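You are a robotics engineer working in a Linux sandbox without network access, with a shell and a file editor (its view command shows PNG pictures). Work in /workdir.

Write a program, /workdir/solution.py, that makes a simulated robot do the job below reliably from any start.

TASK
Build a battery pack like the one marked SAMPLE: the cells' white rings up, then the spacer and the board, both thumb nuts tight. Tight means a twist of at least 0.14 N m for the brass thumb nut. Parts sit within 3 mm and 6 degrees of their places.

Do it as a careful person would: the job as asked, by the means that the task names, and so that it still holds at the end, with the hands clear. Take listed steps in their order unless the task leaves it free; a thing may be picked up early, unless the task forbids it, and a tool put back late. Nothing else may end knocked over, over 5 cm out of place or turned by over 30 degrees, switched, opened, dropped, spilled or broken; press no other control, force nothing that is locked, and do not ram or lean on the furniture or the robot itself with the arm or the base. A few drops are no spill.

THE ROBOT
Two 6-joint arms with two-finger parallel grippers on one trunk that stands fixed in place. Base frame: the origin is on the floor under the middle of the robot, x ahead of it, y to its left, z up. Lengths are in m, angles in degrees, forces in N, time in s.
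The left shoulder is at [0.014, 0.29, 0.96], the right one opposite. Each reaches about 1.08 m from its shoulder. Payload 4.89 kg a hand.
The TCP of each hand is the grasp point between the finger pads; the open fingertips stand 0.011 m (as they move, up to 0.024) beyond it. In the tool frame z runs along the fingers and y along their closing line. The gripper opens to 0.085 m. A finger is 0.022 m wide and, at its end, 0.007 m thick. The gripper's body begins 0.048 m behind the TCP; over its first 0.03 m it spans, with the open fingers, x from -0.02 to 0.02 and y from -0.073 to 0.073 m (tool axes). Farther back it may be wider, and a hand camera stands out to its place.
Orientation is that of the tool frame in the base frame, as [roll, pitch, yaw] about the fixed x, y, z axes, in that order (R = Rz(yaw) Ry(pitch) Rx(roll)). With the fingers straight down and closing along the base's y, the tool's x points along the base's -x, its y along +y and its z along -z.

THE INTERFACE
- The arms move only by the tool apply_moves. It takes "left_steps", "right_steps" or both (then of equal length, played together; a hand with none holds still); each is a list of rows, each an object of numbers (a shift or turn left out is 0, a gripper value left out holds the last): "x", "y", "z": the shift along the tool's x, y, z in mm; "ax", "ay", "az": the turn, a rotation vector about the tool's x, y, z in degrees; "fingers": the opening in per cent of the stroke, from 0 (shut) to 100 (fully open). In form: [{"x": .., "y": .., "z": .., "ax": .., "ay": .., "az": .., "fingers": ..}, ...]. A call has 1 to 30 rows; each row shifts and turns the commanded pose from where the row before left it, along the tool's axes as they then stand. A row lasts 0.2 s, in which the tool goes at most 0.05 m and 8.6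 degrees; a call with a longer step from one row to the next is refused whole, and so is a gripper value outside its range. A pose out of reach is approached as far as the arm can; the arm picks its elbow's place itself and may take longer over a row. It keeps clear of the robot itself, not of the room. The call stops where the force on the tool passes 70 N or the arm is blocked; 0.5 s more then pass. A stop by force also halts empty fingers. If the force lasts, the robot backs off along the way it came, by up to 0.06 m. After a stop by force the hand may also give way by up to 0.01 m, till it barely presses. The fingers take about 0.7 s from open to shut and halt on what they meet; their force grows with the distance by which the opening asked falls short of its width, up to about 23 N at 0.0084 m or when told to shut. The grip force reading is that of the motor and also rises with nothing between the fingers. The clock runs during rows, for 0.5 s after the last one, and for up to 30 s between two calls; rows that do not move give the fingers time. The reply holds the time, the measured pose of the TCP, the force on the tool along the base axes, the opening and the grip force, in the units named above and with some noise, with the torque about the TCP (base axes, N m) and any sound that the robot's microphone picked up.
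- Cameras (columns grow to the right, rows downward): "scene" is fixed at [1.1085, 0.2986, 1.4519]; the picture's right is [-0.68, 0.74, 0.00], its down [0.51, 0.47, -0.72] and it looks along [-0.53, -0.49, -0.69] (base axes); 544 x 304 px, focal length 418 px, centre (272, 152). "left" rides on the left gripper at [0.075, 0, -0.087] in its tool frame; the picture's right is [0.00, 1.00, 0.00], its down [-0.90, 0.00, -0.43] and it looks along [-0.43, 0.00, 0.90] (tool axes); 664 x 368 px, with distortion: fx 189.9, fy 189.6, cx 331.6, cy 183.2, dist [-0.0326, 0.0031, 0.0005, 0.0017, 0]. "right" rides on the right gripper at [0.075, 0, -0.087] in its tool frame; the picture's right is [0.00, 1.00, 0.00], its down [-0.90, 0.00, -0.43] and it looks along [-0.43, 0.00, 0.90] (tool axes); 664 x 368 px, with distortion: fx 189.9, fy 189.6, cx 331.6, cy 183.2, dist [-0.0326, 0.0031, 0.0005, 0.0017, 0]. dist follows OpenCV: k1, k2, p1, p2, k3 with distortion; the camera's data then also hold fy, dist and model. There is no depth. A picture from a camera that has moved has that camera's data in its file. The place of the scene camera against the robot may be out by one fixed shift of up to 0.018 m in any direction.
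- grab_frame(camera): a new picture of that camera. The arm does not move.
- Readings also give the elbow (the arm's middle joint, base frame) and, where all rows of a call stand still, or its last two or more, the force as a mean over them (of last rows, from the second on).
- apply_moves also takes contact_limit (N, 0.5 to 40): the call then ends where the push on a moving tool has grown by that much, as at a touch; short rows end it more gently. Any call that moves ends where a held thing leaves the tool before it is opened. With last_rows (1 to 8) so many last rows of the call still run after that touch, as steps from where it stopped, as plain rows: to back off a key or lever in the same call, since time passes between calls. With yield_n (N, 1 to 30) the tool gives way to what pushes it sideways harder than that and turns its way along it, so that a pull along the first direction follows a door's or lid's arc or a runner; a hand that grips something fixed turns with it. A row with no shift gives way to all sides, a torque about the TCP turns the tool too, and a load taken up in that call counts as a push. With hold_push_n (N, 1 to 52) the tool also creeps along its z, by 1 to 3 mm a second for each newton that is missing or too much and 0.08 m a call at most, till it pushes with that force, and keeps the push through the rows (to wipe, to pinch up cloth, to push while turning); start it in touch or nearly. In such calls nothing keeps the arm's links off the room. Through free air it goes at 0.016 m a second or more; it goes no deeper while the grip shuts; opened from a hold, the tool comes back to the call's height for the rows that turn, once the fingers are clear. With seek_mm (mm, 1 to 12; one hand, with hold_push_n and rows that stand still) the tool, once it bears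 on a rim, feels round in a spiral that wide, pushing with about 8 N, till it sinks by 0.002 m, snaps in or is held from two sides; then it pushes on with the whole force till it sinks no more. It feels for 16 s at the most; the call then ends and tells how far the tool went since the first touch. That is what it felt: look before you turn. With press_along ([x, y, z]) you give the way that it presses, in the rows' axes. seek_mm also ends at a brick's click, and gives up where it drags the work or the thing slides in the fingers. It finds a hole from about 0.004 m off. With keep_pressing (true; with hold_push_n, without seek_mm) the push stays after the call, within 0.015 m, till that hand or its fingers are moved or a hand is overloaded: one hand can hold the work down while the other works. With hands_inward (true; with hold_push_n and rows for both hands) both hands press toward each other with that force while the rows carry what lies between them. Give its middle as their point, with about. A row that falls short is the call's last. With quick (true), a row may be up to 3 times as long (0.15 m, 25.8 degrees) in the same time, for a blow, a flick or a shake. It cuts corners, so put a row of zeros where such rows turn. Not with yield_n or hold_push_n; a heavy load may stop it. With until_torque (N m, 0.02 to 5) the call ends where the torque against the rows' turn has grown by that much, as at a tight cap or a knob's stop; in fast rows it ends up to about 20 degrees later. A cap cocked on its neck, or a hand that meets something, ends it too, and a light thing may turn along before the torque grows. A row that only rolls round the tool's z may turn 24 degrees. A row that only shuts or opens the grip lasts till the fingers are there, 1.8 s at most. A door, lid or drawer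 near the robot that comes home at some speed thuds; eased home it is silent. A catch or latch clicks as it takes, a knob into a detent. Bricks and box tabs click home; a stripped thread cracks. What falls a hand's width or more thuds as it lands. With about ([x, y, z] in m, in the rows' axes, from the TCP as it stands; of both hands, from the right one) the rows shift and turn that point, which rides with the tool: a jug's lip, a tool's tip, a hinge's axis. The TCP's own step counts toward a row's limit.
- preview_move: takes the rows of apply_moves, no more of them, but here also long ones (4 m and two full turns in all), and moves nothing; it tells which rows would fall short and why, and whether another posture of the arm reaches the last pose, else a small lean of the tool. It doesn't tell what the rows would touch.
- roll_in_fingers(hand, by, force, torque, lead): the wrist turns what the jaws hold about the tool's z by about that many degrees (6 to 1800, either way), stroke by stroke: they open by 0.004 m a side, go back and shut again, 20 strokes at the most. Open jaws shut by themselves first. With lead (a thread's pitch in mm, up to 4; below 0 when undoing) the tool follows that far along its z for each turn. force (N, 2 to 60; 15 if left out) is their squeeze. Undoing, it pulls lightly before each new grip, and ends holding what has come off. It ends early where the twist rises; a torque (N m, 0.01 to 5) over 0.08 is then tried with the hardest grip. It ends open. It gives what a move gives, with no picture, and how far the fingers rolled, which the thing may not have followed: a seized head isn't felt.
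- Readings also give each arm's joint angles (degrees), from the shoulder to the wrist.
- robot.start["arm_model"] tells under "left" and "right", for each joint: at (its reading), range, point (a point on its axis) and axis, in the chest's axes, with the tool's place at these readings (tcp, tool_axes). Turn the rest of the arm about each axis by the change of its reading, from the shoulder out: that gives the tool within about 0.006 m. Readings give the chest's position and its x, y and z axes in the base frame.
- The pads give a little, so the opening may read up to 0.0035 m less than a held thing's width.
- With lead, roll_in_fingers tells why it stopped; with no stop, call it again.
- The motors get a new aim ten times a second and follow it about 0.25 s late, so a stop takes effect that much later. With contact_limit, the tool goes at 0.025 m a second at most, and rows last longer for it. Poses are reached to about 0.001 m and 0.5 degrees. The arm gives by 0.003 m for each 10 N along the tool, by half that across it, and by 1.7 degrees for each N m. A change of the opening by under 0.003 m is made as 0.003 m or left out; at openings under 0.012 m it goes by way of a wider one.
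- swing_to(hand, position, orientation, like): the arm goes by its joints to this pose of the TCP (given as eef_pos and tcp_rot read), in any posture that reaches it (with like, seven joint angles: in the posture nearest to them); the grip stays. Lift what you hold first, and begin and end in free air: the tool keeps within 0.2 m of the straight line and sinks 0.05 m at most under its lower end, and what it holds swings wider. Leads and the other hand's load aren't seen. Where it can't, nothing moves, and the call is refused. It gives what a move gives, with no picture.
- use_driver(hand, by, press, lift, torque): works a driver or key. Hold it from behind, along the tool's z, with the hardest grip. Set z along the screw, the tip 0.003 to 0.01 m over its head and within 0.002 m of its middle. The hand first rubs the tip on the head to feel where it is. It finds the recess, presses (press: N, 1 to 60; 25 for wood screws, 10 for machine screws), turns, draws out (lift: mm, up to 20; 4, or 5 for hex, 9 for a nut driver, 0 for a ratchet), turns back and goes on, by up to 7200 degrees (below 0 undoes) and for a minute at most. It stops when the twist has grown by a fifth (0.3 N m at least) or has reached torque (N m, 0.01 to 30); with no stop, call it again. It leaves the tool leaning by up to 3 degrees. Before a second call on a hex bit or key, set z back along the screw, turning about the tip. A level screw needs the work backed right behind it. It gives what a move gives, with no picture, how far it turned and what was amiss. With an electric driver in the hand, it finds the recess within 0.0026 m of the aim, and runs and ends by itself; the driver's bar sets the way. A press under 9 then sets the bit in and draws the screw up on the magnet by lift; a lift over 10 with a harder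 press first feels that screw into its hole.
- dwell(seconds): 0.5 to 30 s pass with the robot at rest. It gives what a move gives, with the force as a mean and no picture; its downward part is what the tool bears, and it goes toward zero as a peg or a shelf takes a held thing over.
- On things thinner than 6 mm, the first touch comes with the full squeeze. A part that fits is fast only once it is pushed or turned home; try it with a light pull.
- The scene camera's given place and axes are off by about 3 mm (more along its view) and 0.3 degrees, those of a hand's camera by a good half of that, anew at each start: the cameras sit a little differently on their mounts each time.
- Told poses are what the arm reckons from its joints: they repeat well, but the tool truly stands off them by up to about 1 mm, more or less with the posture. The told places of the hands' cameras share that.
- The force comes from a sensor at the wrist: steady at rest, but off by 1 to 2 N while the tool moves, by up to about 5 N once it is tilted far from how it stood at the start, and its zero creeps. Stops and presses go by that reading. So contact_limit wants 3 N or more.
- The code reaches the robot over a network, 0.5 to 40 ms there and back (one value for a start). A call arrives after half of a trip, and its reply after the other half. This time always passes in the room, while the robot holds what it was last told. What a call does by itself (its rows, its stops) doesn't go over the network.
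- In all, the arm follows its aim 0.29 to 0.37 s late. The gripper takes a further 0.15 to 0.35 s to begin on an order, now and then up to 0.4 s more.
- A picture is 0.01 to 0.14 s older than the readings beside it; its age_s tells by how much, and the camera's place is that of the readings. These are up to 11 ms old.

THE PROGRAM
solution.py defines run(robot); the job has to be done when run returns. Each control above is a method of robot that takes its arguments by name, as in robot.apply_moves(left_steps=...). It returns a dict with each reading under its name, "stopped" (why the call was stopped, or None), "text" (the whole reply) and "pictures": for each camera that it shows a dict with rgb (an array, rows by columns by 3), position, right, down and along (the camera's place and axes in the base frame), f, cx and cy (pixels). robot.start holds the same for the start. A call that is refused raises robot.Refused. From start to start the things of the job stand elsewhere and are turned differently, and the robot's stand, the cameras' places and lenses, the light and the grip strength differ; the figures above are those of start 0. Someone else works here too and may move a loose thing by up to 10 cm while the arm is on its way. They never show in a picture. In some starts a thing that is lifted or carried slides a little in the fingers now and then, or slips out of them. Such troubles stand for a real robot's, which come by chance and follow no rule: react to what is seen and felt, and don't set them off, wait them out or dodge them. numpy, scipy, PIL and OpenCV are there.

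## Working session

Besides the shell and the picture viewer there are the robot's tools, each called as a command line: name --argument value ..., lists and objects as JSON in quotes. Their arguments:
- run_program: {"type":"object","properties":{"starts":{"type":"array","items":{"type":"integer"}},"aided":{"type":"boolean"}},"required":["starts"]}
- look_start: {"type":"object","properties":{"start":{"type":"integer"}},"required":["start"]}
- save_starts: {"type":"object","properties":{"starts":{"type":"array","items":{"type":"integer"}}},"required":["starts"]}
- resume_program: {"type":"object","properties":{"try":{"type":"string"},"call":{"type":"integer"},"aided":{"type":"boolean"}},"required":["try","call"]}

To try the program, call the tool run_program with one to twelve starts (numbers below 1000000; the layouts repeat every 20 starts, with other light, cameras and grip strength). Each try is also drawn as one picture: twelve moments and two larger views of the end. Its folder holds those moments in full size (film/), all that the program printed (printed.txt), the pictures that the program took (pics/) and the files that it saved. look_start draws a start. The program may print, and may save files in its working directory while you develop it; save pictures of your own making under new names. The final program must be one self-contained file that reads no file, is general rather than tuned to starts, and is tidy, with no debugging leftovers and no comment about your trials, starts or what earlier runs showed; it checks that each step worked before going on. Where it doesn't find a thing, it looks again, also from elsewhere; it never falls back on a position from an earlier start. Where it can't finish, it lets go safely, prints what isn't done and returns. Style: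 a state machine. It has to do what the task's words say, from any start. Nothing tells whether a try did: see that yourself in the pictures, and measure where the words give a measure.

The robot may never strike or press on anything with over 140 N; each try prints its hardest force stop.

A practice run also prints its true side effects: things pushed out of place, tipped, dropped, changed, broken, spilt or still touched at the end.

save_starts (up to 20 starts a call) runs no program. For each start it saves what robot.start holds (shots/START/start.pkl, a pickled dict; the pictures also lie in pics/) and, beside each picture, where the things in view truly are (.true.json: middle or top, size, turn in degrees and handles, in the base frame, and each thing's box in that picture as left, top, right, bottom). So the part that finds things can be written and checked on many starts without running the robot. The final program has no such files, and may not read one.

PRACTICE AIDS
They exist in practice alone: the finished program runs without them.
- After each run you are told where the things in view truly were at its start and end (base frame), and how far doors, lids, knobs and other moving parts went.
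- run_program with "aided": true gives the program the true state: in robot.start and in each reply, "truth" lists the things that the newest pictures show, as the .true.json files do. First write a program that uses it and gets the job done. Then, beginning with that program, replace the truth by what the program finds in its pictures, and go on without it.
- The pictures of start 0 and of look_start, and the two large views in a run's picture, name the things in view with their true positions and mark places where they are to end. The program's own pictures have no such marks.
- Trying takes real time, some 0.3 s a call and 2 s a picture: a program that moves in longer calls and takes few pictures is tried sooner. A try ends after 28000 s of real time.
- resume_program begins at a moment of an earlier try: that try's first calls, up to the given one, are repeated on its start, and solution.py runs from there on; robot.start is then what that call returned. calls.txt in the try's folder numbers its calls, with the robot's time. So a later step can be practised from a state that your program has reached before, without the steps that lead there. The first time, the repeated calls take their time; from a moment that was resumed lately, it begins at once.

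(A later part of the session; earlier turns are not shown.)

```bash
cd /workdir && cat src/e_arm.py src/f_room.py
```

```text
# ---------------------------------------------------------------- arms

STROKE = 0.085
SAFE_ELBOW, SAFE_WRIST = 14, 15.5
ROW_TURN = 8.0


class Setback(Exception):
    """A step did not work out; the state machine decides how to go on."""


class Chain:
    """The joints of one arm, to tell beforehand where it reaches."""

    def __init__(self, model, chest, tool):
        self.used = [i for i, axis in enumerate(model["axis"]) if np.linalg.norm(axis) > 0.5]
        self.zero = np.radians(model["at"])[self.used]
        self.limits = np.radians(model["range"])[self.used]
        self.limits[2, 0] = np.radians(SAFE_ELBOW)
        self.points = carry(chest, model["point"])[self.used]
        self.axes = unit(np.array(model["axis"])[self.used] @ chest[:3, :3].T)
        self.tool = tool

    def forward(self, joints):
        """The tool's pose and its rates by each joint."""
        turns = Rotation.from_rotvec(self.axes * (joints - self.zero)[:, None]).as_matrix()
        links = [np.eye(4)]
        for rotation, point in zip(turns, self.points):
            links.append(links[-1] @ pose(point - rotation @ point, rotation))
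        tool = links[-1] @ self.tool
        axes = np.array([link[:3, :3] @ axis for link, axis in zip(links, self.axes)])
        points = np.array([carry(link, point) for link, point in zip(links, self.points)])
        return tool, np.vstack([np.cross(axes, tool[:3, 3] - points).T, axes.T])

    def spare(self, joints):
        """How far (degrees) the joints are from their limits and the wrist from being too straight."""
        bend = abs(wrap(np.degrees(joints[4]), 180))
        return min(np.degrees(np.minimum(joints - self.limits[:, 0], self.limits[:, 1] - joints)).min(), bend - SAFE_WRIST)

    def follow(self, joints, path):
        """The joints at the end of the path, or None where the arm cannot follow it."""
        least = min(2.0, self.spare(joints) - 0.5)
        for goal in path:
            for _ in range(8):
                tool, rates = self.forward(joints)
                miss = np.r_[goal[:3, 3] - tool[:3, 3], untwist(goal @ inv(tool))[3:]]
                if np.abs(miss).max() < 1e-3:
                    break
                step = np.linalg.solve(rates.T @ rates + 1e-6 * np.eye(6), rates.T @ miss)
                joints = joints + step / max(1.0, np.abs(step).max() / 0.4)
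            else:
                return None
            if self.spare(joints) < least:
                return None
        return joints


class Rig:
    """The robot with its newest readings."""

    def __init__(self, robot):
        self.robot, self.readings = robot, robot.start
        self.left, self.right = Hand(self, "left"), Hand(self, "right")
        self.left.other, self.right.other = self.right, self.left
        self.hands = (self.left, self.right)

    def call(self, control, **arguments):
        self.readings = getattr(self.robot, control)(**arguments)
        return self.readings


class Hand:
    """One arm with its gripper and camera.

    load is what it holds, in the tool frame; failures counts the setbacks with that load."""

    def __init__(self, rig, side):
        self.rig, self.side, self.other = rig, side, None
        self.load = self.gripped = None
        self.failures = 0
        self.outward = 1 if side == "left" else -1
        start = rig.readings
        chest = pose(start["chest position"], np.array(start["chest axes"]).T)
        self.chain = Chain(start["arm_model"][side], chest, self.pose)
        self.camera = Camera(start["pictures"][side], self.pose)

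    def reading(self, name):
        return np.array(self.rig.readings[f"{self.side}_{name}"], float)

    @property
    def pose(self):
        return pose(self.reading("eef_pos"), Rotation.from_euler("xyz", self.reading("tcp_rot"), degrees=True).as_matrix())

    @property
    def opening(self):
        return float(self.reading("grip_width"))

    @property
    def joints(self):
        return np.radians(self.reading("joint angles"))[self.chain.used]

    def stance(self, tool):
        """Position, lean (rotation vector, degrees) and yaw of a tool pose; the yaw is wound as the wrist winds."""
        axis = np.cross(-EZ, tool[:3, 2])
        lean = unit(axis) * angle(-EZ, tool[:3, 2])
        yaw = yaw_of(inv(twist(np.r_[0, 0, 0, np.radians(lean)])) @ tool @ DOWN)
        reach = tool[:3, 3] - 0.24 * tool[:3, 2] - self.chain.points[0]
        bearing = np.degrees(np.arctan2(reach[1], reach[0])) + 9 * self.outward
        return np.r_[tool[:3, 3], lean, bearing + wrap(yaw - bearing)]

    def drawn_in(self, tool, distance):
        """The tool pose, shifted level towards the shoulder."""
        return pose(unit((self.chain.points[0] - tool[:3, 3]) * (1, 1, 0)) * distance) @ tool

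    def line(self, start, goal, step=0.04, swing=ROW_TURN):
        """Poses from start to goal, the TCP going straight."""
        a, b = self.stance(start), self.stance(goal)
        count = int(np.ceil(max(1, np.linalg.norm(b[:3] - a[:3]) / step,
                                np.hypot(np.linalg.norm(b[3:6] - a[3:6]) * 1.2, b[6] - a[6]) / swing)))
        return [twist(np.r_[s[:3], np.radians(s[3:6])]) @ turn(EZ, s[6]) @ DOWN for s in np.linspace(a, b, count + 1)[1:]]

    def reaches(self, *goals):
        """Whether the arm can go through these poses, one after the other, from where it is."""
        joints, at = self.joints, self.pose
        for goal in goals:
            joints, at = self.chain.follow(joints, self.line(at, goal, 0.15, 30)), goal
            if joints is None:
                return False
        return True

    def play(self, rows, **options):
        """Run rows; tells whether a touch has ended them. Any other stop is a setback."""
        for first in range(0, len(rows), 30):
            stopped = self.rig.call("apply_moves", **{self.side + "_steps": rows[first:first + 30]}, **options)["stopped"]
            for hand in self.rig.hands:
                hand.check_load()
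            if stopped and not options:
                raise Setback(f"the {self.side} arm was {stopped}")
            if stopped:
                return True
        return False

    def check_load(self):
        if self.load and not self.holds(self.load.shape):
            name, self.load = self.load.shape.name, None
            raise Setback(f"the {name} has left the {self.side} hand")

    def holds(self, part):
        return -4 < self.opening / MM - part.width < 2.5

    def rows(self, path):
        steps = [untwist(inv(a) @ b) for a, b in zip([self.pose] + path, path)]
        return [dict(zip(("x", "y", "z", "ax", "ay", "az"), np.r_[s[:3] / MM, np.degrees(s[3:])].tolist())) for s in steps]

    def move(self, *goals, opening=None, step=0.04, **options):
        """Go straight through the goals, setting the opening on the way."""
        path = []
        for goal in goals:
            at = path[-1] if path else self.pose
            if goal is goals[-1] or max(apart(at, goal) / np.array([MM, 1])) > 1:
                path += self.line(at, goal, step)
        rows = self.rows(path)
        if opening is not None:
            rows[0]["fingers"] = 100 * min(opening / STROKE, 1.0)
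        return self.play(rows, **options)

    def settle(self, goal):
        """Go to the goal and take out what the joints' friction leaves."""
        self.move(goal)
        for _ in range(5):
            miss = untwist(inv(self.pose) @ goal)
            if np.linalg.norm(miss[:2]) < 0.3 * MM and np.degrees(np.linalg.norm(miss[3:])) < 0.35:
                return
            self.move(self.pose @ twist(0.6 * miss))

    def feel(self, goal, step=0.004):
        """Go slowly to the goal or to a touch; gives the distance left."""
        self.move(goal, step=step, contact_limit=5)
        return apart(self.pose, goal)[0]

    def press(self, force, seconds, **options):
        """Push straight down."""
        self.play([{}] * int(seconds / 0.2), hold_push_n=force, press_along=(-self.pose[2, :3]).tolist(), **options)

    def roll(self, degrees, **options):
        """Turn what is between the jaws; tells why that has ended early, if it has."""
        return self.rig.call("roll_in_fingers", hand=self.side, by=degrees, **options)["stopped"]

    def grip(self, opening):
        self.play([{"fingers": 100 * min(opening / STROKE, 1.0)}])

    def take(self, thing):
        """Shut the jaws on the thing, which they centre."""
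        self.grip(0)
        if not self.holds(thing.shape):
            raise Setback(f"the {self.side} hand has missed the {thing.shape.name}")
        held = inv(self.pose) @ thing.pose
        held[1, 3] = 0
        if thing.shape.round:
            held = squared(pose(held[:3, 3], frame(EZ, held[:3, 2] * (1, 0, 1), EY)[:3, :3]))
        elif abs(held[1, 2]) < 0.13:
            held = frame(held[:3, 3], held[:3, 2] * (1, 0, 1), held[:3, 0] * (1, 0, 1))
        self.load, self.gripped, self.failures = Thing(thing.shape, held), held, 0

    def release(self, margin=14 * MM):
        self.load = None
        self.grip(self.opening + margin)

    def look(self):
        """A picture from rest; what the hand holds is measured anew in it."""
        self.play([{}, {}])
        picture = self.rig.robot.grab_frame(camera=self.side)["pictures"][self.side]
        view = View(self.camera, picture, self.pose, self.opening)
        if self.load:
            self.measure_load(view)
            view.blinds.append(self.load.moved(view.tool))
        return view

    def measure_load(self, view):
        part, guess = self.load.shape, view.tool @ self.load.pose
        found = fit(part, [view], guess, (2.5, 0.6, 1.5, 0.5, 5, 0.5), (5, 4, 3, 2, 1.5), prior=view.tool @ self.gripped)
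        if found.share < SURE or apart(found.pose, guess)[0] > 1.5 * MM:
            slid = max((fit(part, [view], guess @ turn(EY, swing), (6, 1, 6, 3, 12, 2), (14, 10, 7, 5, 3, 2, 1.5))
                        for swing in (0, -12, 12)), key=lambda f: f.share)
            if slid.share > max(found.share + 0.04, DOUBTFUL):
                found, self.gripped = slid, inv(view.tool) @ slid.pose
        if found.share > DOUBTFUL:
            self.load = Thing(part, inv(view.tool) @ found.pose)

    def facing(self, target, distance, yaw=0.0, lean=0.0):
        """The tool pose at which the camera faces target from that far; with lean 25 it looks straight down."""
        tool = turn(EZ, yaw) @ DOWN @ turn(EY, lean)
        eye = tool @ self.camera.mount
        return pose(np.asarray(target) - distance * eye[:3, 2] - eye[:3, 3], tool[:3, :3])


# ---------------------------------------------------------------- the work place

JAW_MARGIN = 12 * MM

# The space that a hand needs to turn a nut, and to grip a thing.
SWEEP = Shape([Prism(0, 0, 76, 45, 400), Prism(0, 0, 102, 100, 140)])
ELBOW_ROOM = Shape([Prism(0, 0, 50, 0, 20)])
NUT_ROOM = Shape([Prism(0, 0, 15, -BENCH_THICK, 12)])


class Room:
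    """What is known of the work place, and where it leaves room for the hands."""

    def __init__(self, bench):
        self.bench, self.sample, self.base = bench, None, None
        self.loose, self.filled = [], []

    def pack(self):
        """The base and what sits on it; a nut may be anywhere on its thread."""
        if self.base is None:
            return []
        return [self.base] + [Thing(NUT_TRAVEL if seat.shape is NUT else seat.shape, self.base.pose @ seat.pose)
                              for seat in self.filled]

    @contextlib.contextmanager
    def supposing(self, seat):
        """Reckon for a while with a part in that seat."""
        self.filled.append(seat)
        try:
            yield
        finally:
            self.filled.remove(seat)

    def around(self, *but):
        """All that stands around the pack."""
        things = [self.sample, Thing(BENCH_RESTS, self.bench), *self.loose]
        return [thing for thing in things if thing and thing not in but]

    def things(self, *but):
        return [thing for thing in self.pack() + self.around() if thing not in but]

    def cover(self, *but):
        """The things that may hide others."""
        return [thing for thing in self.things(*but) if thing.shape is not BENCH_RESTS]

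    def lying(self, part):
        return [thing for thing in self.loose if thing.shape is part]

    def put_base(self, where):
        """Note the base's pose, with its x axis to the left."""
        self.base = Thing(BASE, where if where[1, 0] > 0 else where @ turn(EZ, 180))

    def on_bench(self, points, margin=0.0):
        return (np.abs(carry(inv(self.bench), points)[:, :2]) < np.array(BENCH_HALF) * MM - margin).all(1)

    def heights(self, points):
        """How far the points are over the work board or the table."""
        return points[:, 2] - self.bench[2, 3] + ~self.on_bench(points) * BENCH_THICK * MM

    def lift_of(self, part, where):
        """How far the part's lowest point is over the ground."""
        return self.heights(Thing(PACK if part is SAMPLE else part, where).skin).min()

    def could_lean(self, at):
        """Whether a nut that lies under this point could lean on something, the work board's edge included."""
        around = Thing(NUT_ROOM, shift(*at[:2], self.bench[2, 3]))
        return around.gap(self.things()) < 0 or len(set(self.on_bench(around.skin))) > 1

    def search(self, part, views, plane, half, cover):
        """Fits of all parts of that kind that lie in the views, the surest first.

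        One view tells the distance poorly, so each fit is slid along the line of sight till it rests."""
        singles, found = [], []
        for view in views:
            for single in find_part(part, view, plane, half, cover):
                lift, sight = self.lift_of(part, single.pose), single.pose[:3, 3] - view.eye[:3, 3]
                if -16 * MM < lift < 24 * MM:
                    single.pose = pose(sight * (part.rest * MM - lift) / sight[2]) @ single.pose
                    singles.append(single)
        for single in sorted(singles, key=lambda each: -each.share):
            middle = Thing(part, single.pose).middle
            if all(part.hull.distance(carry(inv(other.pose), [middle])) > 6 * MM for other in found):
                found.append(single)
        return found

    def clearance(self, tool, opening, things, load=None):
        """The least distance of a hand and its load from the things, and of its body from the ground."""
        body = Thing(hand_body(round(opening, 3)), tool)
        gaps = [body.gap(things), self.heights(body.skin[body.shape.skin[:, 2] < -10 * MM]).min()]
        return min(gaps + [load.moved(tool).gap(things)] if load else gaps)

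    def tip_height(self, tool, opening):
        """How far the fingertips are over the ground."""
        return self.heights(Thing(hand_body(round(opening, 3)), tool).skin).min()

    def raised(self, hand, tool, height):
        """The tool pose, lifted till the hand and its load are that high over the work board."""
        lowest = Thing(hand_body(round(hand.opening if hand.load else 0.0, 3)), tool).skin[:, 2].min()
        if hand.load:
            lowest = min(lowest, hand.load.moved(tool).skin[:, 2].min())
        return shift(z=max(0.0, self.bench[2, 3] + height - lowest)) @ tool

    def way(self, hand, goal):
        """Poses that lead to the goal over all things: low with a load, high without.

        The hand rises and sinks straight, or on a slant where the arm is too stretched for that."""
        things, opening = self.things(), hand.opening if hand.load else STROKE
        heights = (0.02, 0.04, 0.065, 0.1, 0.13) if hand.load else (0.1, 0.13, 0.075, 0.05, 0.03)
        for back, height in itertools.product((0.0, 0.03, 0.06), heights):
            via = [self.raised(hand, hand.drawn_in(tool, back), height) for tool in (hand.pose, goal)]
            legs = [via] + ([(hand.pose, via[0]), (goal, via[1])] if back else [])
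            if hand.reaches(*via, goal) and all(self.clearance(tool, opening, things, hand.load) > 7 * MM
                                                for leg in legs for tool in hand.line(*leg, 0.02)):
                return via + [goal]
        return None

    def grip_for(self, hand, thing, things):
        """The best tool pose at which that hand can grip the thing among the others, or None."""
        part, options = thing.shape, []
        near = [other for other in things if np.linalg.norm(other.skin - thing.at, axis=1).min() < 0.2]
        for cost, pinch in part.pinches(thing.pose):
            tool = pinch @ shift(z=-fingertip(part.width * MM))
            options.append((cost + abs(hand.stance(tool)[6] + 10 * hand.outward) / 25, tool))
        best = (np.inf, None)
        for cost, tool in sorted(options, key=lambda option: option[0]):
            if cost < best[0]:
                opening = part.width * MM + JAW_MARGIN
                gap = self.clearance(tool, opening, near)
                cost += 4 * max(0.0, 7 - gap / MM) + 8 * max(0.0, -self.tip_height(tool, opening) / MM - 1)
                if gap > -0.5 * MM and cost < best[0] and hand.reaches(shift(z=0.04) @ tool, tool):
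                    best = (cost, tool)
        return best[1]

    def steadying_grip(self, hand, base, things, margin=0.0):
        """The tool pose at which the hand holds its end of the pack, clear of the other hand on the far nut."""
        end = base @ turn(EZ, 90 - 90 * hand.outward)
        things = things + [Thing(SWEEP, end @ shift(STUDS[0] * MM, 0, NUT_HOME * MM)),
                           Thing(NUT, end @ shift(STUDS[1] * MM, 0, (NUT_HOME + NUT.home) * MM))]
        best = (margin, None)
        for height, lean, yaw in itertools.product((POST_TOP + 2, CELL_TOP - 7), (50, 42, 35), (180, 0)):
            pinch = end @ shift(STUDS[1] * MM, 0, height * MM) @ turn(EY, lean) @ turn(EZ, yaw) @ DOWN
            tool = pinch @ shift(z=-fingertip(SPACER.width * MM))
            gap = min(self.clearance(tool, SPACER.width * MM + 2 * JAW_MARGIN, things), 15 * MM)
            if gap > best[0] + MM and hand.reaches(shift(z=0.06) @ tool, tool):
                best = (gap, tool)
        return best[1]

    def hinders(self, thing, site, hands):
        """Whether the loose thing is in the way of a pack at that pose, or out of reach behind it."""
        pack = Thing(PACK, site)
        gap = pack.gap([thing], 0.075)
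        return gap < 8 * MM or gap < 0.075 and all(self.grip_for(hand, thing, [pack]) is None for hand in hands)

    def suits(self, site, hands, loose):
        """Whether the pack can be built at this pose while these loose things lie where they do."""
        pack, fixed = Thing(PACK, site), self.around(*self.loose)
        return (self.on_bench(pack.skin, 3 * MM).all() and pack.gap(fixed + loose) >= 8 * MM
                and all(hand.reaches(*[site @ shift(x * MM, 0, 0.14) @ DOWN for x in STUDS]) for hand in hands)
                and not any(self.hinders(thing, site, hands) for thing in loose)
                and all(self.steadying_grip(hand, site, fixed, 6 * MM) is not None for hand in hands))

    def site(self, hands, loose):
        """The pose on the work board at which to build, or None."""
        places = sorted(itertools.product(range(-50, 86, 15), range(-55, 36, 15), (0, -15, 15)),
                        key=lambda p: np.hypot(p[0] - 25, p[1] + 10) + 2 * abs(p[2]))
        sites = (self.bench @ flat((x * MM, y * MM, 0), 90 + yaw) for x, y, yaw in places)
        return next((site for site in sites if self.suits(site, hands, loose)), None)

    def spots(self, part, near, things):
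        """Poses on the work board with room for the part, those with much room and nearby first."""
        grid = itertools.product(range(-90, 91, 20), range(-270, 271, 20), (0, 90))
        places = sorted((self.bench @ flat((x * MM, y * MM, 0), yaw) for x, y, yaw in grid),
                        key=lambda place: np.linalg.norm(place[:2, 3] - near[:2]))
        footprint = Shape([Prism(0, 0, np.array(part.half) + 4, 0, 90)])
        for margin, place in itertools.product((25 * MM, 12 * MM), places):
            spot = Thing(footprint, place)
            if self.on_bench(spot.skin, 8 * MM).all() and spot.gap(things) > margin:
                yield place
```

```bash
cd /workdir && sed -n 1,300p src/g_job.py
```

```text
# ---------------------------------------------------------------- the job

TORQUE, LEAST_TORQUE = 0.22, 0.17
SETTLED = 12
THREAD_PITCH = 0.8
CELL_OVERLAP = 20 * MM
LEVEL = 2.5
MOST_TIGHTENINGS, MOST_SETBACKS, MOST_STEPS = 7, 20, 200

# Where a hand looks over the table from: x, y (outward), height (m) from the work board's middle, and lean.
STATIONS = ((-0.04, 0.16, 0.26, -10), (0.05, 0.22, 0.2, 4), (-0.05, 0.02, 0.19, 12), (0.1, 0.0, 0.19, -8),
            (-0.02, 0.4, 0.24, 0), (0.14, 0.3, 0.24, -15))
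TABLE_HALF = (0.3, 0.52)


class Job:
    """The state machine. Each state does one step, checks it and returns the next state."""

    def __init__(self, robot):
        self.rig = Rig(robot)
        self.left, self.right = self.hands = self.rig.hands
        self.troubles = (Setback, robot.Refused)
        self.room = self.site = None
        self.calibrated, self.tight, self.mirages = [], [], []
        self.tightenings, self.torque = 0, TORQUE

    def carrier(self):
        return next((hand for hand in self.hands if hand.load), None)

    def next_seat(self):
        return next((seat for seat in SEATS if seat not in self.room.filled), None)

    def hand_at(self, seat):
        """The hand on the seat's side of the pack."""
        return self.left if seat.at[0] > 0 else self.right

    # ---- getting about

    def travel(self, hand, goal, opening=STROKE, alone=True):
        if alone:
            self.park(hand.other)
        way = self.room.way(hand, goal)
        if way is None:
            raise Setback(f"the {hand.side} hand has no free way")
        hand.move(*way, opening=None if hand.load else opening, step=0.03 if hand.load else 0.04)

    def park(self, hand):
        place = self.room.bench @ shift(-0.06, 0.4 * hand.outward, 0.2) @ DOWN
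        if apart(hand.pose, place)[0] > 0.02:
            self.travel(hand, place, alone=False)

    def withdraw(self, hand):
        """Go straight up, over the height of the pack or as far as the arm reaches."""
        for height in (0.1, 0.07, 0.04):
            goal = self.room.raised(hand, hand.pose, height)
            if hand.reaches(goal):
                hand.move(goal, step=0.02)
                return

    def look_from(self, hand, tool):
        """A view from that pose, or from as near to it as the arm gets."""
        for back in np.arange(0, 0.21, 0.03):
            if hand.reaches(hand.drawn_in(tool, back)):
                self.travel(hand, hand.drawn_in(tool, back))
                return hand.look()
        raise Setback(f"the {hand.side} camera cannot get near enough")

    # ---- seeing

    def take_stock(self, views):
        """Find the things in the views; tells whether all that the job needs is surely there."""
        room, table = self.room, self.room.bench @ shift(0.05)
        held = [hand.load.shape for hand in self.hands if hand.load]
        room.loose = []
        for found in room.search(SAMPLE, views, table, TABLE_HALF, [])[::-1]:
            if found.share > LIKELY and (room.sample is None or np.linalg.norm(found.pose[:3, 3] - room.sample.at) < 0.11):
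                room.sample = Thing(PACK, found.pose)
        complete = room.sample is not None and (BASE in held or self.find_base(views, table))
        for part in (SPACER, BOARD, CELL, NUT):
            count = [seat.shape for seat in SEATS if seat not in room.filled].count(part) - held.count(part)
            found = room.search(part, views, table, TABLE_HALF, room.cover()) if count > 0 else []
            found = [each for each in found if each.share > SURE or not any(
                mirage.shape is part and np.linalg.norm(mirage.at - each.pose[:3, 3]) < 0.04 for mirage in self.mirages)]
            room.loose += [Thing(part, each.pose) for each in found[:count]]
            complete &= sum(each.share > (SURE if part is NUT else LIKELY) for each in found) >= count
        return complete

    def find_base(self, views, table):
        """Look for the base where it was, else by the uppermost long part of the pack; tells whether it is found."""
        room = self.room
        if room.base and self.track_base(views):
            return True
        self.site = None
        top = next((seat for seat in reversed(room.filled) if isinstance(seat.shape, Strip)), Thing(BASE, np.eye(4)))
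        if top.shape is BASE:
            found = room.search(BASE, views, table, TABLE_HALF, [room.sample])
        else:
            plane = table @ top.pose @ shift(z=-top.shape.rest * MM)
            found = [each for view in views for each in find_part(top.shape, view, plane, TABLE_HALF, [room.sample])]
        for each in found:
            where = each.pose @ inv(top.pose)
            room.put_base(where if top.shape is BASE else flat(where[:3, 3], yaw_of(where)))
            if each.share > SURE and not room.filled or self.track_base(views, loosely=True):
                return True
        room.base = None
        return False

    def track_base(self, views, loosely=False):
        """Fit the base anew where it was; tells whether it is there."""
        room = self.room
        found = Fit(room.base.pose, 0.0, 0)
        if loosely or tilt_of(found.pose) > LEVEL:
            slack = (10, 10, 4, 0.1, 0.1, 8) if len(room.filled) > len(CUPS) else BASE.slack
            found = fit(BASE, views, found.pose, slack, cover=room.cover(room.base))
        if tilt_of(found.pose) <= LEVEL:
            guess = flat(found.pose[:3, 3], yaw_of(found.pose))
            found = fit(BASE, views, guess, (6, 6, 2, 0.1, 0.1, 5), (8, 6, 4, 3, 2, 1.5), room.cover(room.base))
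        if found.share < LIKELY or found.count < 12:
            return False
        room.put_base(found.pose)
        return True

    def confirm_base(self, views, loosely=False):
        if not self.track_base(views, loosely):
            raise Setback("the base is not where it was")

    def examine(self, hand, thing, yaw):
        """The thing as close views show it; how a nut leans shows only in a slanting one."""
        room, part = self.room, thing.shape
        over = flat([*thing.at[:2], room.bench[2, 3] + 0.125], yaw) @ DOWN
        side = np.sign(over[:3, 1] @ (hand.chain.points[0] - thing.at))
        offsets = [(0, -0.15), (-0.055, 0.07), (0, 0)] if part is NUT else [(-0.055, 0.055), (0, 0)]
        views = [self.look_from(hand, over @ shift(x, y * side)) for x, y in offsets]
        if part is BASE:
            self.confirm_base(views, loosely=True)
            return room.base
        cover, plane = room.cover(thing), flat([*thing.at[:2], room.bench[2, 3]], 0)
        found = [part.study(each.pose, views, cover)
                 for each in room.search(part, views, plane, (0.03 + part.half[0] * 2 * MM,) * 2, cover)]
        found = [each for each in found if each.share > 0.6 and room.lift_of(part, each.pose) > -4.5 * MM]
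        if not found:
            self.mirages.append(thing)
            raise Setback(f"the {part.name} is not where it was")
        best = max(found, key=lambda each: each.share - 3 * np.linalg.norm(each.pose[:3, 3] - thing.at))
        room.loose[room.loose.index(thing)] = seen = Thing(part, best.pose)
        return seen

    def gauge(self, hand, *seats):
        """How high over these seats their parts are, seen from the pack's side; infinite where none is seen."""
        room, heights = self.room, []
        middle, yaw = carry(room.base.pose, EZ * 0.045), yaw_of(room.base.pose) - 90
        view = self.look_from(hand, hand.facing(middle, 0.21, yaw, -12))
        self.confirm_base([view])
        for seat in seats:
            others = [room.base] + [other.moved(room.base.pose) for other in room.filled if other is not seat]
            fits = [fit(seat.shape, [view], room.base.pose @ shift(z=high * MM) @ seat.pose, (0.5, 0.5, 3, 1, 1, 0.5),
                        (4, 3, 2, 1.5), others) for high in {0, seat.shape.home}]
            found = max(fits, key=lambda each: each.share)
            seen = found.share > DOUBTFUL and found.count > 15
            heights.append((inv(room.base.pose @ seat.pose) @ found.pose)[2, 3] if seen else np.inf)
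        return heights

    def note_seat(self, hand, seat):
        """Look whether the seat has its part, and note that."""
        with self.room.supposing(seat):
            sits = -3 * MM < self.gauge(hand, seat)[0] < (seat.shape.home + 3) * MM
        if sits:
            self.room.filled.append(seat)
        return sits

    # ---- handling

    def can_get(self, thing, *ignored):
        return any(self.room.grip_for(hand, thing, self.room.things(thing, *ignored)) is not None for hand in self.hands)

    def choose_grip(self, hands, thing):
        others = self.room.around() if thing.shape is BASE else self.room.things(thing)
        for hand in hands:
            tool = self.room.grip_for(hand, thing, others)
            if tool is not None:
                return hand, tool
        raise Setback(f"no hand can get at the {thing.shape.name}")

    def pick_up(self, hands, thing):
        """Look closely, grip and lift; gives the hand that holds the thing."""
        room, part = self.room, thing.shape
        for _ in range(3):
            hand, tool = self.choose_grip(hands, thing)
            before, thing = thing, self.examine(hand, thing, hand.stance(tool)[6])
            if np.linalg.norm(thing.at - before.at) < 0.02 and self.choose_grip(hands, thing)[0] is hand:
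                break
        hand, tool = self.choose_grip([hand], thing)
        hover = next((high for high in (0.09, 0.065) if hand.reaches(shift(z=high) @ tool)), 0.04)
        self.travel(hand, shift(z=hover) @ tool, part.width * MM + JAW_MARGIN)
        hand.feel(shift(z=0.025) @ tool)
        hand.settle(shift(z=max(0.025, hand.pose[2, 3] - tool[2, 3])) @ tool)
        if hand.feel(tool, step=0.002) > 4 * MM:
            raise Setback(f"the fingers met something on their way to the {part.name}")
        if hand.reading("ft_force")[2] > 2.5:
            hand.move(shift(z=0.7 * MM) @ hand.pose)
        hand.take(thing)
        if part is BASE:
            room.base = None
        else:
            room.loose.remove(thing)
        hand.move(shift(z=0.025) @ hand.pose, step=0.008)
        hand.look()
        return hand

    def set_down(self, hand, places):
        """Lay the load on the first of the places at which that can be done."""
        room, part = self.room, hand.load.shape
        places, things = list(itertools.islice(places, 12)), room.things()
        yaws = range(0, 360, 90 if part is NUT else 180)
        as_held = DOWN @ pose(axes=hand.load.pose[:3, :3])
        for lie, place in itertools.product(part.lies() + [as_held], places):
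            laid = [Thing(part, place @ turn(EZ, yaw) @ lie) for yaw in yaws]
            laid = [thing.moved(shift(z=place[2, 3] - thing.skin[:, 2].min())) for thing in laid]
            for thing in sorted(laid, key=lambda each: apart(each.pose @ inv(hand.load.pose), hand.pose)[1]):
                tool = thing.pose @ inv(hand.load.pose)
                if (room.tip_height(tool, hand.opening) > -2.5 * MM
                        and room.clearance(tool, hand.opening + JAW_MARGIN, things) > 4 * MM
                        and hand.reaches(shift(z=0.02) @ tool, tool)):
                    self.travel(hand, shift(z=0.02) @ tool)
                    hand.look()
                    if hand.feel(shift(z=-6 * MM) @ thing.pose @ inv(hand.load.pose), step=0.002) > 13 * MM:
                        raise Setback(f"the {part.name} met something on its way down")
                    thing = hand.load.moved(hand.pose)
                    hand.release(JAW_MARGIN)
                    room.put_base(thing.pose) if part is BASE else room.loose.append(thing)
                    self.withdraw(hand)
                    return
        raise Setback(f"there is no room to put the {part.name} down")

    def lay_aside(self, hand, *keep_clear):
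        """Put the load on a free spot of the work board."""
        room = self.room
        self.set_down(hand, room.spots(hand.load.shape, hand.pose[:3, 3], room.things() + list(keep_clear)))

    def unload(self, hand):
        """Put any load on a free spot, or else lower it onto whatever is under it."""
        with contextlib.suppress(*self.troubles):
            if hand.load:
                self.lay_aside(hand)
        if hand.load:
            hand.feel(shift(z=-self.room.heights(hand.load.moved(hand.pose).skin).min()) @ hand.pose)

    def let_go(self, hand):
        """Open the hand and take it off whatever it is at."""
        if hand.opening < (SPACER.width + 2) * MM:
            hand.release()
        back = hand.pose @ shift(z=-0.04)
        if angle(hand.pose[:3, 2], -EZ) > 25 and hand.reaches(back):
            hand.move(back, step=0.02)

    # ---- states

    def find_work_board(self):
        grab = self.rig.robot.grab_frame
        pictures = {name: grab(camera=name)["pictures"][name] for name in ("scene", "left", "right")}
        views = [View(Camera(pictures["scene"]), pictures["scene"])]
        views += [View(hand.camera, pictures[hand.side], hand.pose, hand.opening) for hand in self.hands]
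        stations = [(0.55, 0.15), (0.7, 0.2), (0.45, 0.3)]
        while (bench := find_bench(views, (0.65, 0.0), np.arange(0.6, 0.9, 0.01))) is None:
            if not stations:
                raise Setback("the work board is nowhere in sight")
            x, y = stations.pop(0)
            for hand in self.hands:
                hand.move(shift(x, y * hand.outward, 1.08) @ DOWN)
                views.append(hand.look())
        self.room = Room(fit_bench(views, bench))
        return self.survey

    def survey(self):
        """Look over the table, from more and more places, till all that is still needed is found."""
        room, views, seat = self.room, [], self.next_seat()
        for x, y, z, lean in STATIONS:
            for hand in self.hands:
                views.append(self.look_from(hand, room.bench @ shift(x, y * hand.outward, z) @ DOWN @ turn(EY, lean)))
            if not self.calibrated:
                room.bench = fit_bench(views, room.bench)
            if self.take_stock(views):
                break
            if len(views) == 2 and seat and self.site is not None and not self.carrier():
                if self.note_seat(self.right, seat) and self.take_stock(views):
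                    break
        if room.sample is None or not (room.base or BASE in [hand.load.shape for hand in self.hands if hand.load]):
            raise Setback("the base or the sample is not to be seen")
        return self.calibrate if len(self.calibrated) < len(self.hands) else self.decide

    def calibrate(self):
        """Fit each camera's place on its hand to views of a green board from several sides."""
        room = self.room
        for hand in self.hands:
            if hand in self.calibrated:
                continue
            boards = room.lying(BOARD) if hand is self.right else []
            part, thing = (BOARD, boards[0]) if boards else (SAMPLE, room.sample)
            middle = carry(thing.pose, EZ * part.origin * MM)
            views = [self.look_from(hand, hand.facing(middle, far, yaw, lean))
```

```bash
cd /workdir && sed -n 300,570p src/g_job.py
```

```text
            views = [self.look_from(hand, hand.facing(middle, far, yaw, lean))
                     for yaw, far, lean in ((0, 0.22, -12), (0, 0.21, 24), (80, 0.21, 0), (-80, 0.21, 0))]
            slack, cover = (8, 8, 8, 1, 1, 4), room.cover(thing)
            rough = fit(part, views[1:2], thing.pose, slack, (10, 8, 6, 4), cover)
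            found = fit(part, views, rough.pose, slack, (10, 8, 6, 4, 3, 2, 1.5, 1.5), cover, mount_slack=(5, 0.3))
            if found.share < 0.8:
                hand.camera.mount = hand.camera.told_mount.copy()
                raise Setback(f"the views of the {hand.side} camera do not agree")
            self.calibrated.append(hand)
        return self.decide

    def decide(self):
        hand, seat = self.carrier(), self.next_seat()
        if hand and hand.load.shape is BASE:
            return self.set_base
        if hand:
            part, held = hand.load.shape, hand.load.pose
            if seat is None or part is not seat.shape or self.site is None or hand.failures > 2:
                return self.put_back
            if part is CELL and abs(held[2, 2]) < 0.75:
                return self.pass_cell
            askew = abs(held[1, 2]) > 0.14 or angle(held[:3, 2], -EZ) > 30
            shallow = part is NUT and held[2, 3] > fingertip(NUT.width * MM) + 1.5 * MM
            return self.put_back if askew or shallow else self.seat_part
        if self.site is None:
            return self.choose_site
        if seat:
            return self.fetch_part
        return self.tighten_nut if len(self.tight) < len(STUDS) else self.inspect

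    def choose_site(self):
        """Build where the base stands if both hands can work there; else move it, or clear a place for it."""
        room = self.room
        base = self.examine(self.left if room.base.at[1] > 0.1 else self.right, room.base, 0).pose
        fit_to_build = tilt_of(base) <= LEVEL and abs(wrap(yaw_of(base) - yaw_of(room.bench) - 90, 180)) < 25
        if len(room.filled) > len(CUPS) or fit_to_build and room.suits(base, self.hands, room.loose):
            self.site = base
        elif room.site(self.hands, room.loose) is not None:
            self.pick_up((self.right, self.left), room.base)
        else:
            site = room.site(self.hands, [])
            blockers = [thing for thing in room.loose if site is not None and room.hinders(thing, site, self.hands)]
            if not blockers:
                raise Setback("there is no room to build the pack")
            self.lay_aside(self.pick_up((self.right, self.left), blockers[0]), Thing(PACK, site))
        return self.decide

    def set_base(self):
        room, hand = self.room, self.carrier()
        site = room.site(self.hands, room.loose)
        if site is None or hand.failures > 2:
            return self.put_back
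        self.set_down(hand, [site])
        base = self.examine(hand, room.base, 0).pose
        if tilt_of(base) <= LEVEL and np.linalg.norm(base[:3, 3] - site[:3, 3]) < 8 * MM:
            self.site = base
        return self.decide

    def put_back(self):
        self.lay_aside(self.carrier())
        return self.decide

    def fetch_part(self):
        seat = self.next_seat()
        part = seat.shape
        first = self.hand_at(seat) if part is NUT else self.left if part is CELL else self.right
        side = -first.outward if part is NUT else 1
        things = sorted(self.room.lying(part), key=lambda thing: thing.at[1] * side)
        if not things:
            raise Setback(f"no {part.name} is to be seen")
        for thing in things:
            if self.can_get(thing):
                hand = self.pick_up((first, first.other), thing)
                unsure = part is NUT and self.room.could_lean(carry(hand.pose, hand.load.at))
                return self.put_back if unsure else self.decide
        for thing, blocker in itertools.product(things, self.room.loose):
            if blocker is not thing and self.can_get(thing, blocker) and self.can_get(blocker):
                self.lay_aside(self.pick_up((first, first.other), blocker), Thing(ELBOW_ROOM, pose(thing.at)))
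                return self.decide
        raise Setback(f"no hand can get at the {part.name}")

    def pass_cell(self):
        """The other hand takes the cell by its ring, along the fingers."""
        room, giver = self.room, self.carrier()
        taker = giver.other

        def grip_on(cell):
            tip = CELL.end * MM - CELL_OVERLAP + fingertip(CELL.width * MM)
            return frame(carry(cell, EZ * tip), -cell[:3, 2], -EZ)

        for height, x in itertools.product((0.13, 0.16, 0.19), (-0.02, -0.05, 0.02)):
            cell = frame(carry(room.bench, (x, 0, height)), (0, taker.outward, 1), (0, giver.outward, 1))
            offered = cell @ inv(frame(giver.load.at, giver.load.pose[:3, 2], -EZ))
            poses = ((giver, offered), (taker, grip_on(cell)))
            if all(hand.reaches(tool) and room.clearance(tool, 0.06, room.things()) > 0.02 for hand, tool in poses):
                break
        else:
            raise Setback("there is no room to pass the cell over")
        self.travel(giver, offered)
        giver.look()
        cell = giver.load.moved(giver.pose)
        self.travel(taker, grip_on(cell.pose) @ shift(z=-0.045), 0.06, alone=False)
        found = fit(CELL, [taker.look()], cell.pose, (2.5, 2.5, 2, 1, 1, 0.1), (6, 4, 3, 2, 1.5),
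                    [Thing(hand_front(giver.opening), giver.pose)])
        if found.share > DOUBTFUL:
            cell = Thing(CELL, found.pose)
        tool = grip_on(cell.pose)
        taker.move(tool @ shift(z=-0.03), opening=0.036)
        if taker.feel(tool) > 4 * MM:
            raise Setback("the fingers met something on their way to the cell")
        taker.take(cell)
        giver.release(0.02)
        giver.move(giver.pose @ shift(z=-0.05), step=0.02)
        self.park(giver)
        return self.decide

    def seat_part(self):
        room, hand, seat = self.room, self.carrier(), self.next_seat()
        part = seat.shape
        flipped = (hand.pose @ hand.load.pose)[:3, 0] @ room.base.pose[:3, 0] < 0
        yaw = {CELL: 0, NUT: -90}.get(part, 180 * flipped)

        def goal(height):
            return room.base.pose @ shift(z=height * MM) @ seat.pose @ turn(EZ, yaw) @ inv(hand.load.pose)

        def height():
            return (inv(goal(0) @ hand.load.pose) @ hand.pose @ hand.load.pose)[2, 3] / MM

        high = STUD_TOP + 9 - seat.skin[:, 2].min() / MM
        views = []
        for aside in (0.06, 0.12, -0.06) if part.round else (0.1, 0.14):
            views.append(self.look_from(hand, pose(aside * room.base.pose[:3, 1]) @ goal(high + 25)))
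            if self.track_base(views):
                break
        else:
            raise Setback("the base is not where it was")
        if part is NUT and NUT.roughness(views[-1].tool @ hand.load.pose, views[-1]) > 0.2:
            return self.put_back
        self.travel(hand, goal(high))
        if high > part.mouth + 12:
            hand.feel(goal(part.mouth + 6))
        views.append(hand.look())
        self.confirm_base(views)
        hand.settle(goal(part.mouth + 3))
        hand.feel(goal(part.home), step=0.002)
        seek, home = False, min(part.home + 4.5, (part.home + part.mouth) / 2)
        for _ in range(5):
            before = height()
            hand.press(part.push, 3, **({"seek_mm": 3} if seek else {}))
            sinking = before - height() > 2.5
            if height() < home and not sinking:
                break
            seek = not (seek or sinking)
        else:
            hand.move(shift(z=(high - height()) * MM) @ hand.pose, step=0.004)
            raise Setback(f"the {part.name} does not go home")
        hand.release()
        self.withdraw(hand)
        if not self.note_seat(hand, seat):
            raise Setback(f"the {part.name} does not sit in its place")
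        return self.decide

    def tighten_nut(self):
        """One hand holds the pack by its far end, the other runs the nut down."""
        room = self.room
        seat = next(seat for seat in SEATS if seat.shape is NUT and seat not in self.tight)
        driver = self.hand_at(seat)
        holder = driver.other
        if self.gauge(holder, seat)[0] > NUT.mouth * MM:
            room.filled.remove(seat)
            raise Setback("the nut is not on its stud")
        steady = room.steadying_grip(holder, room.base.pose, room.around())
        if steady is None:
            raise Setback("the pack cannot be held for tightening")
        self.travel(holder, shift(z=0.06) @ steady, SPACER.width * MM + 2 * JAW_MARGIN)
        if holder.feel(steady) > 4 * MM:
            raise Setback("the fingers met something on their way to the pack")
        holder.grip(0)
        if not holder.holds(SPACER):
            raise Setback("the hand has missed the pack")

        def on_nut(height):
            tip = height + (NUT.wheel[0] + 2.5) * MM + fingertip(NUT.width * MM)
            return room.base.pose @ seat.pose @ flat((0, 0, tip), -90) @ DOWN

        self.travel(driver, on_nut(0.035), 0.06, alone=False)
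        view = driver.look()
        view.blinds.append(Thing(hand_body(round(holder.opening, 3)), holder.pose))
        self.confirm_base([view])
        driver.settle(on_nut(0.02))
        driver.grip(NUT.width * MM + JAW_MARGIN)
        if driver.feel(on_nut(0), step=0.002) > 4 * MM:
            raise Setback("the fingers met something on their way to the nut")
        turned = 0.0
        for _ in range(6):
            stopped = driver.roll(1800, lead=THREAD_PITCH, torque=self.torque) or ""
            turned += self.rig.readings["fingers rolled"]
            if stopped:
                break
            driver.settle(pose(on_nut(0)[:3, 3], driver.pose[:3, :3]))
        self.withdraw(driver)
        self.park(driver)
        holder.release(2 * JAW_MARGIN)
        self.withdraw(holder)
        if "slip" in stopped:
            self.torque = max(0.92 * self.torque, LEAST_TORQUE)
        if "rose to the torque" not in stopped:
            raise Setback(f"the nut did not get tight: {stopped or 'it turns freely'}")
        if self.gauge(holder, seat)[0] > 2 * MM:
            raise Setback("the nut is not down on the board")
        self.tightenings += 1
        if turned > SETTLED and self.tightenings < MOST_TIGHTENINGS:
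            # Drawing this end of the board down has eased the other nut.
            self.tight.clear()
        self.tight.append(seat)
        return self.decide

    def inspect(self):
        if np.abs(self.gauge(self.right, *SEATS[len(CUPS) + 1:])).max() > 2.5 * MM:
            self.tight.clear()
            raise Setback("the last look shows the board or a nut out of its place")
        for hand in self.hands:
            self.park(hand)
        print("The pack is built and both nuts are tight.")
        return None

    def recover(self):
        """Get the hands clear, keeping what they carry, and look at everything again."""
        if self.room is None:
            return self.find_work_board
        for hand in sorted(self.hands, key=lambda each: each.load is not None):
            hand.failures += 1
            if not hand.load:
                self.let_go(hand)
            self.withdraw(hand)
        return self.survey

    def give_up(self):
        """Put down what is held, get clear and tell what is left to do."""
        for hand in self.hands if self.room else ():
            for step in (self.unload, self.let_go, self.withdraw):
                with contextlib.suppress(*self.troubles):
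                    step(hand)
        filled = self.room.filled if self.room else []
        missing = [seat.shape.name for seat in SEATS if seat not in filled]
        print(f"Not done. Still to be put in: {', '.join(missing) or 'nothing'}. "
              f"Nuts not tight: {len(STUDS) - len(self.tight)}.")


def run(robot):
    job = Job(robot)
    state, setbacks = job.find_work_board, 0
    for _ in range(MOST_STEPS):
        try:
            state = state()
        except job.troubles as trouble:
            print(f"Setback in {state.__name__}: {trouble}")
            state, setbacks = job.recover, setbacks + 1
        if state is None:
            return
        if setbacks > MOST_SETBACKS:
            break
    job.give_up()
```

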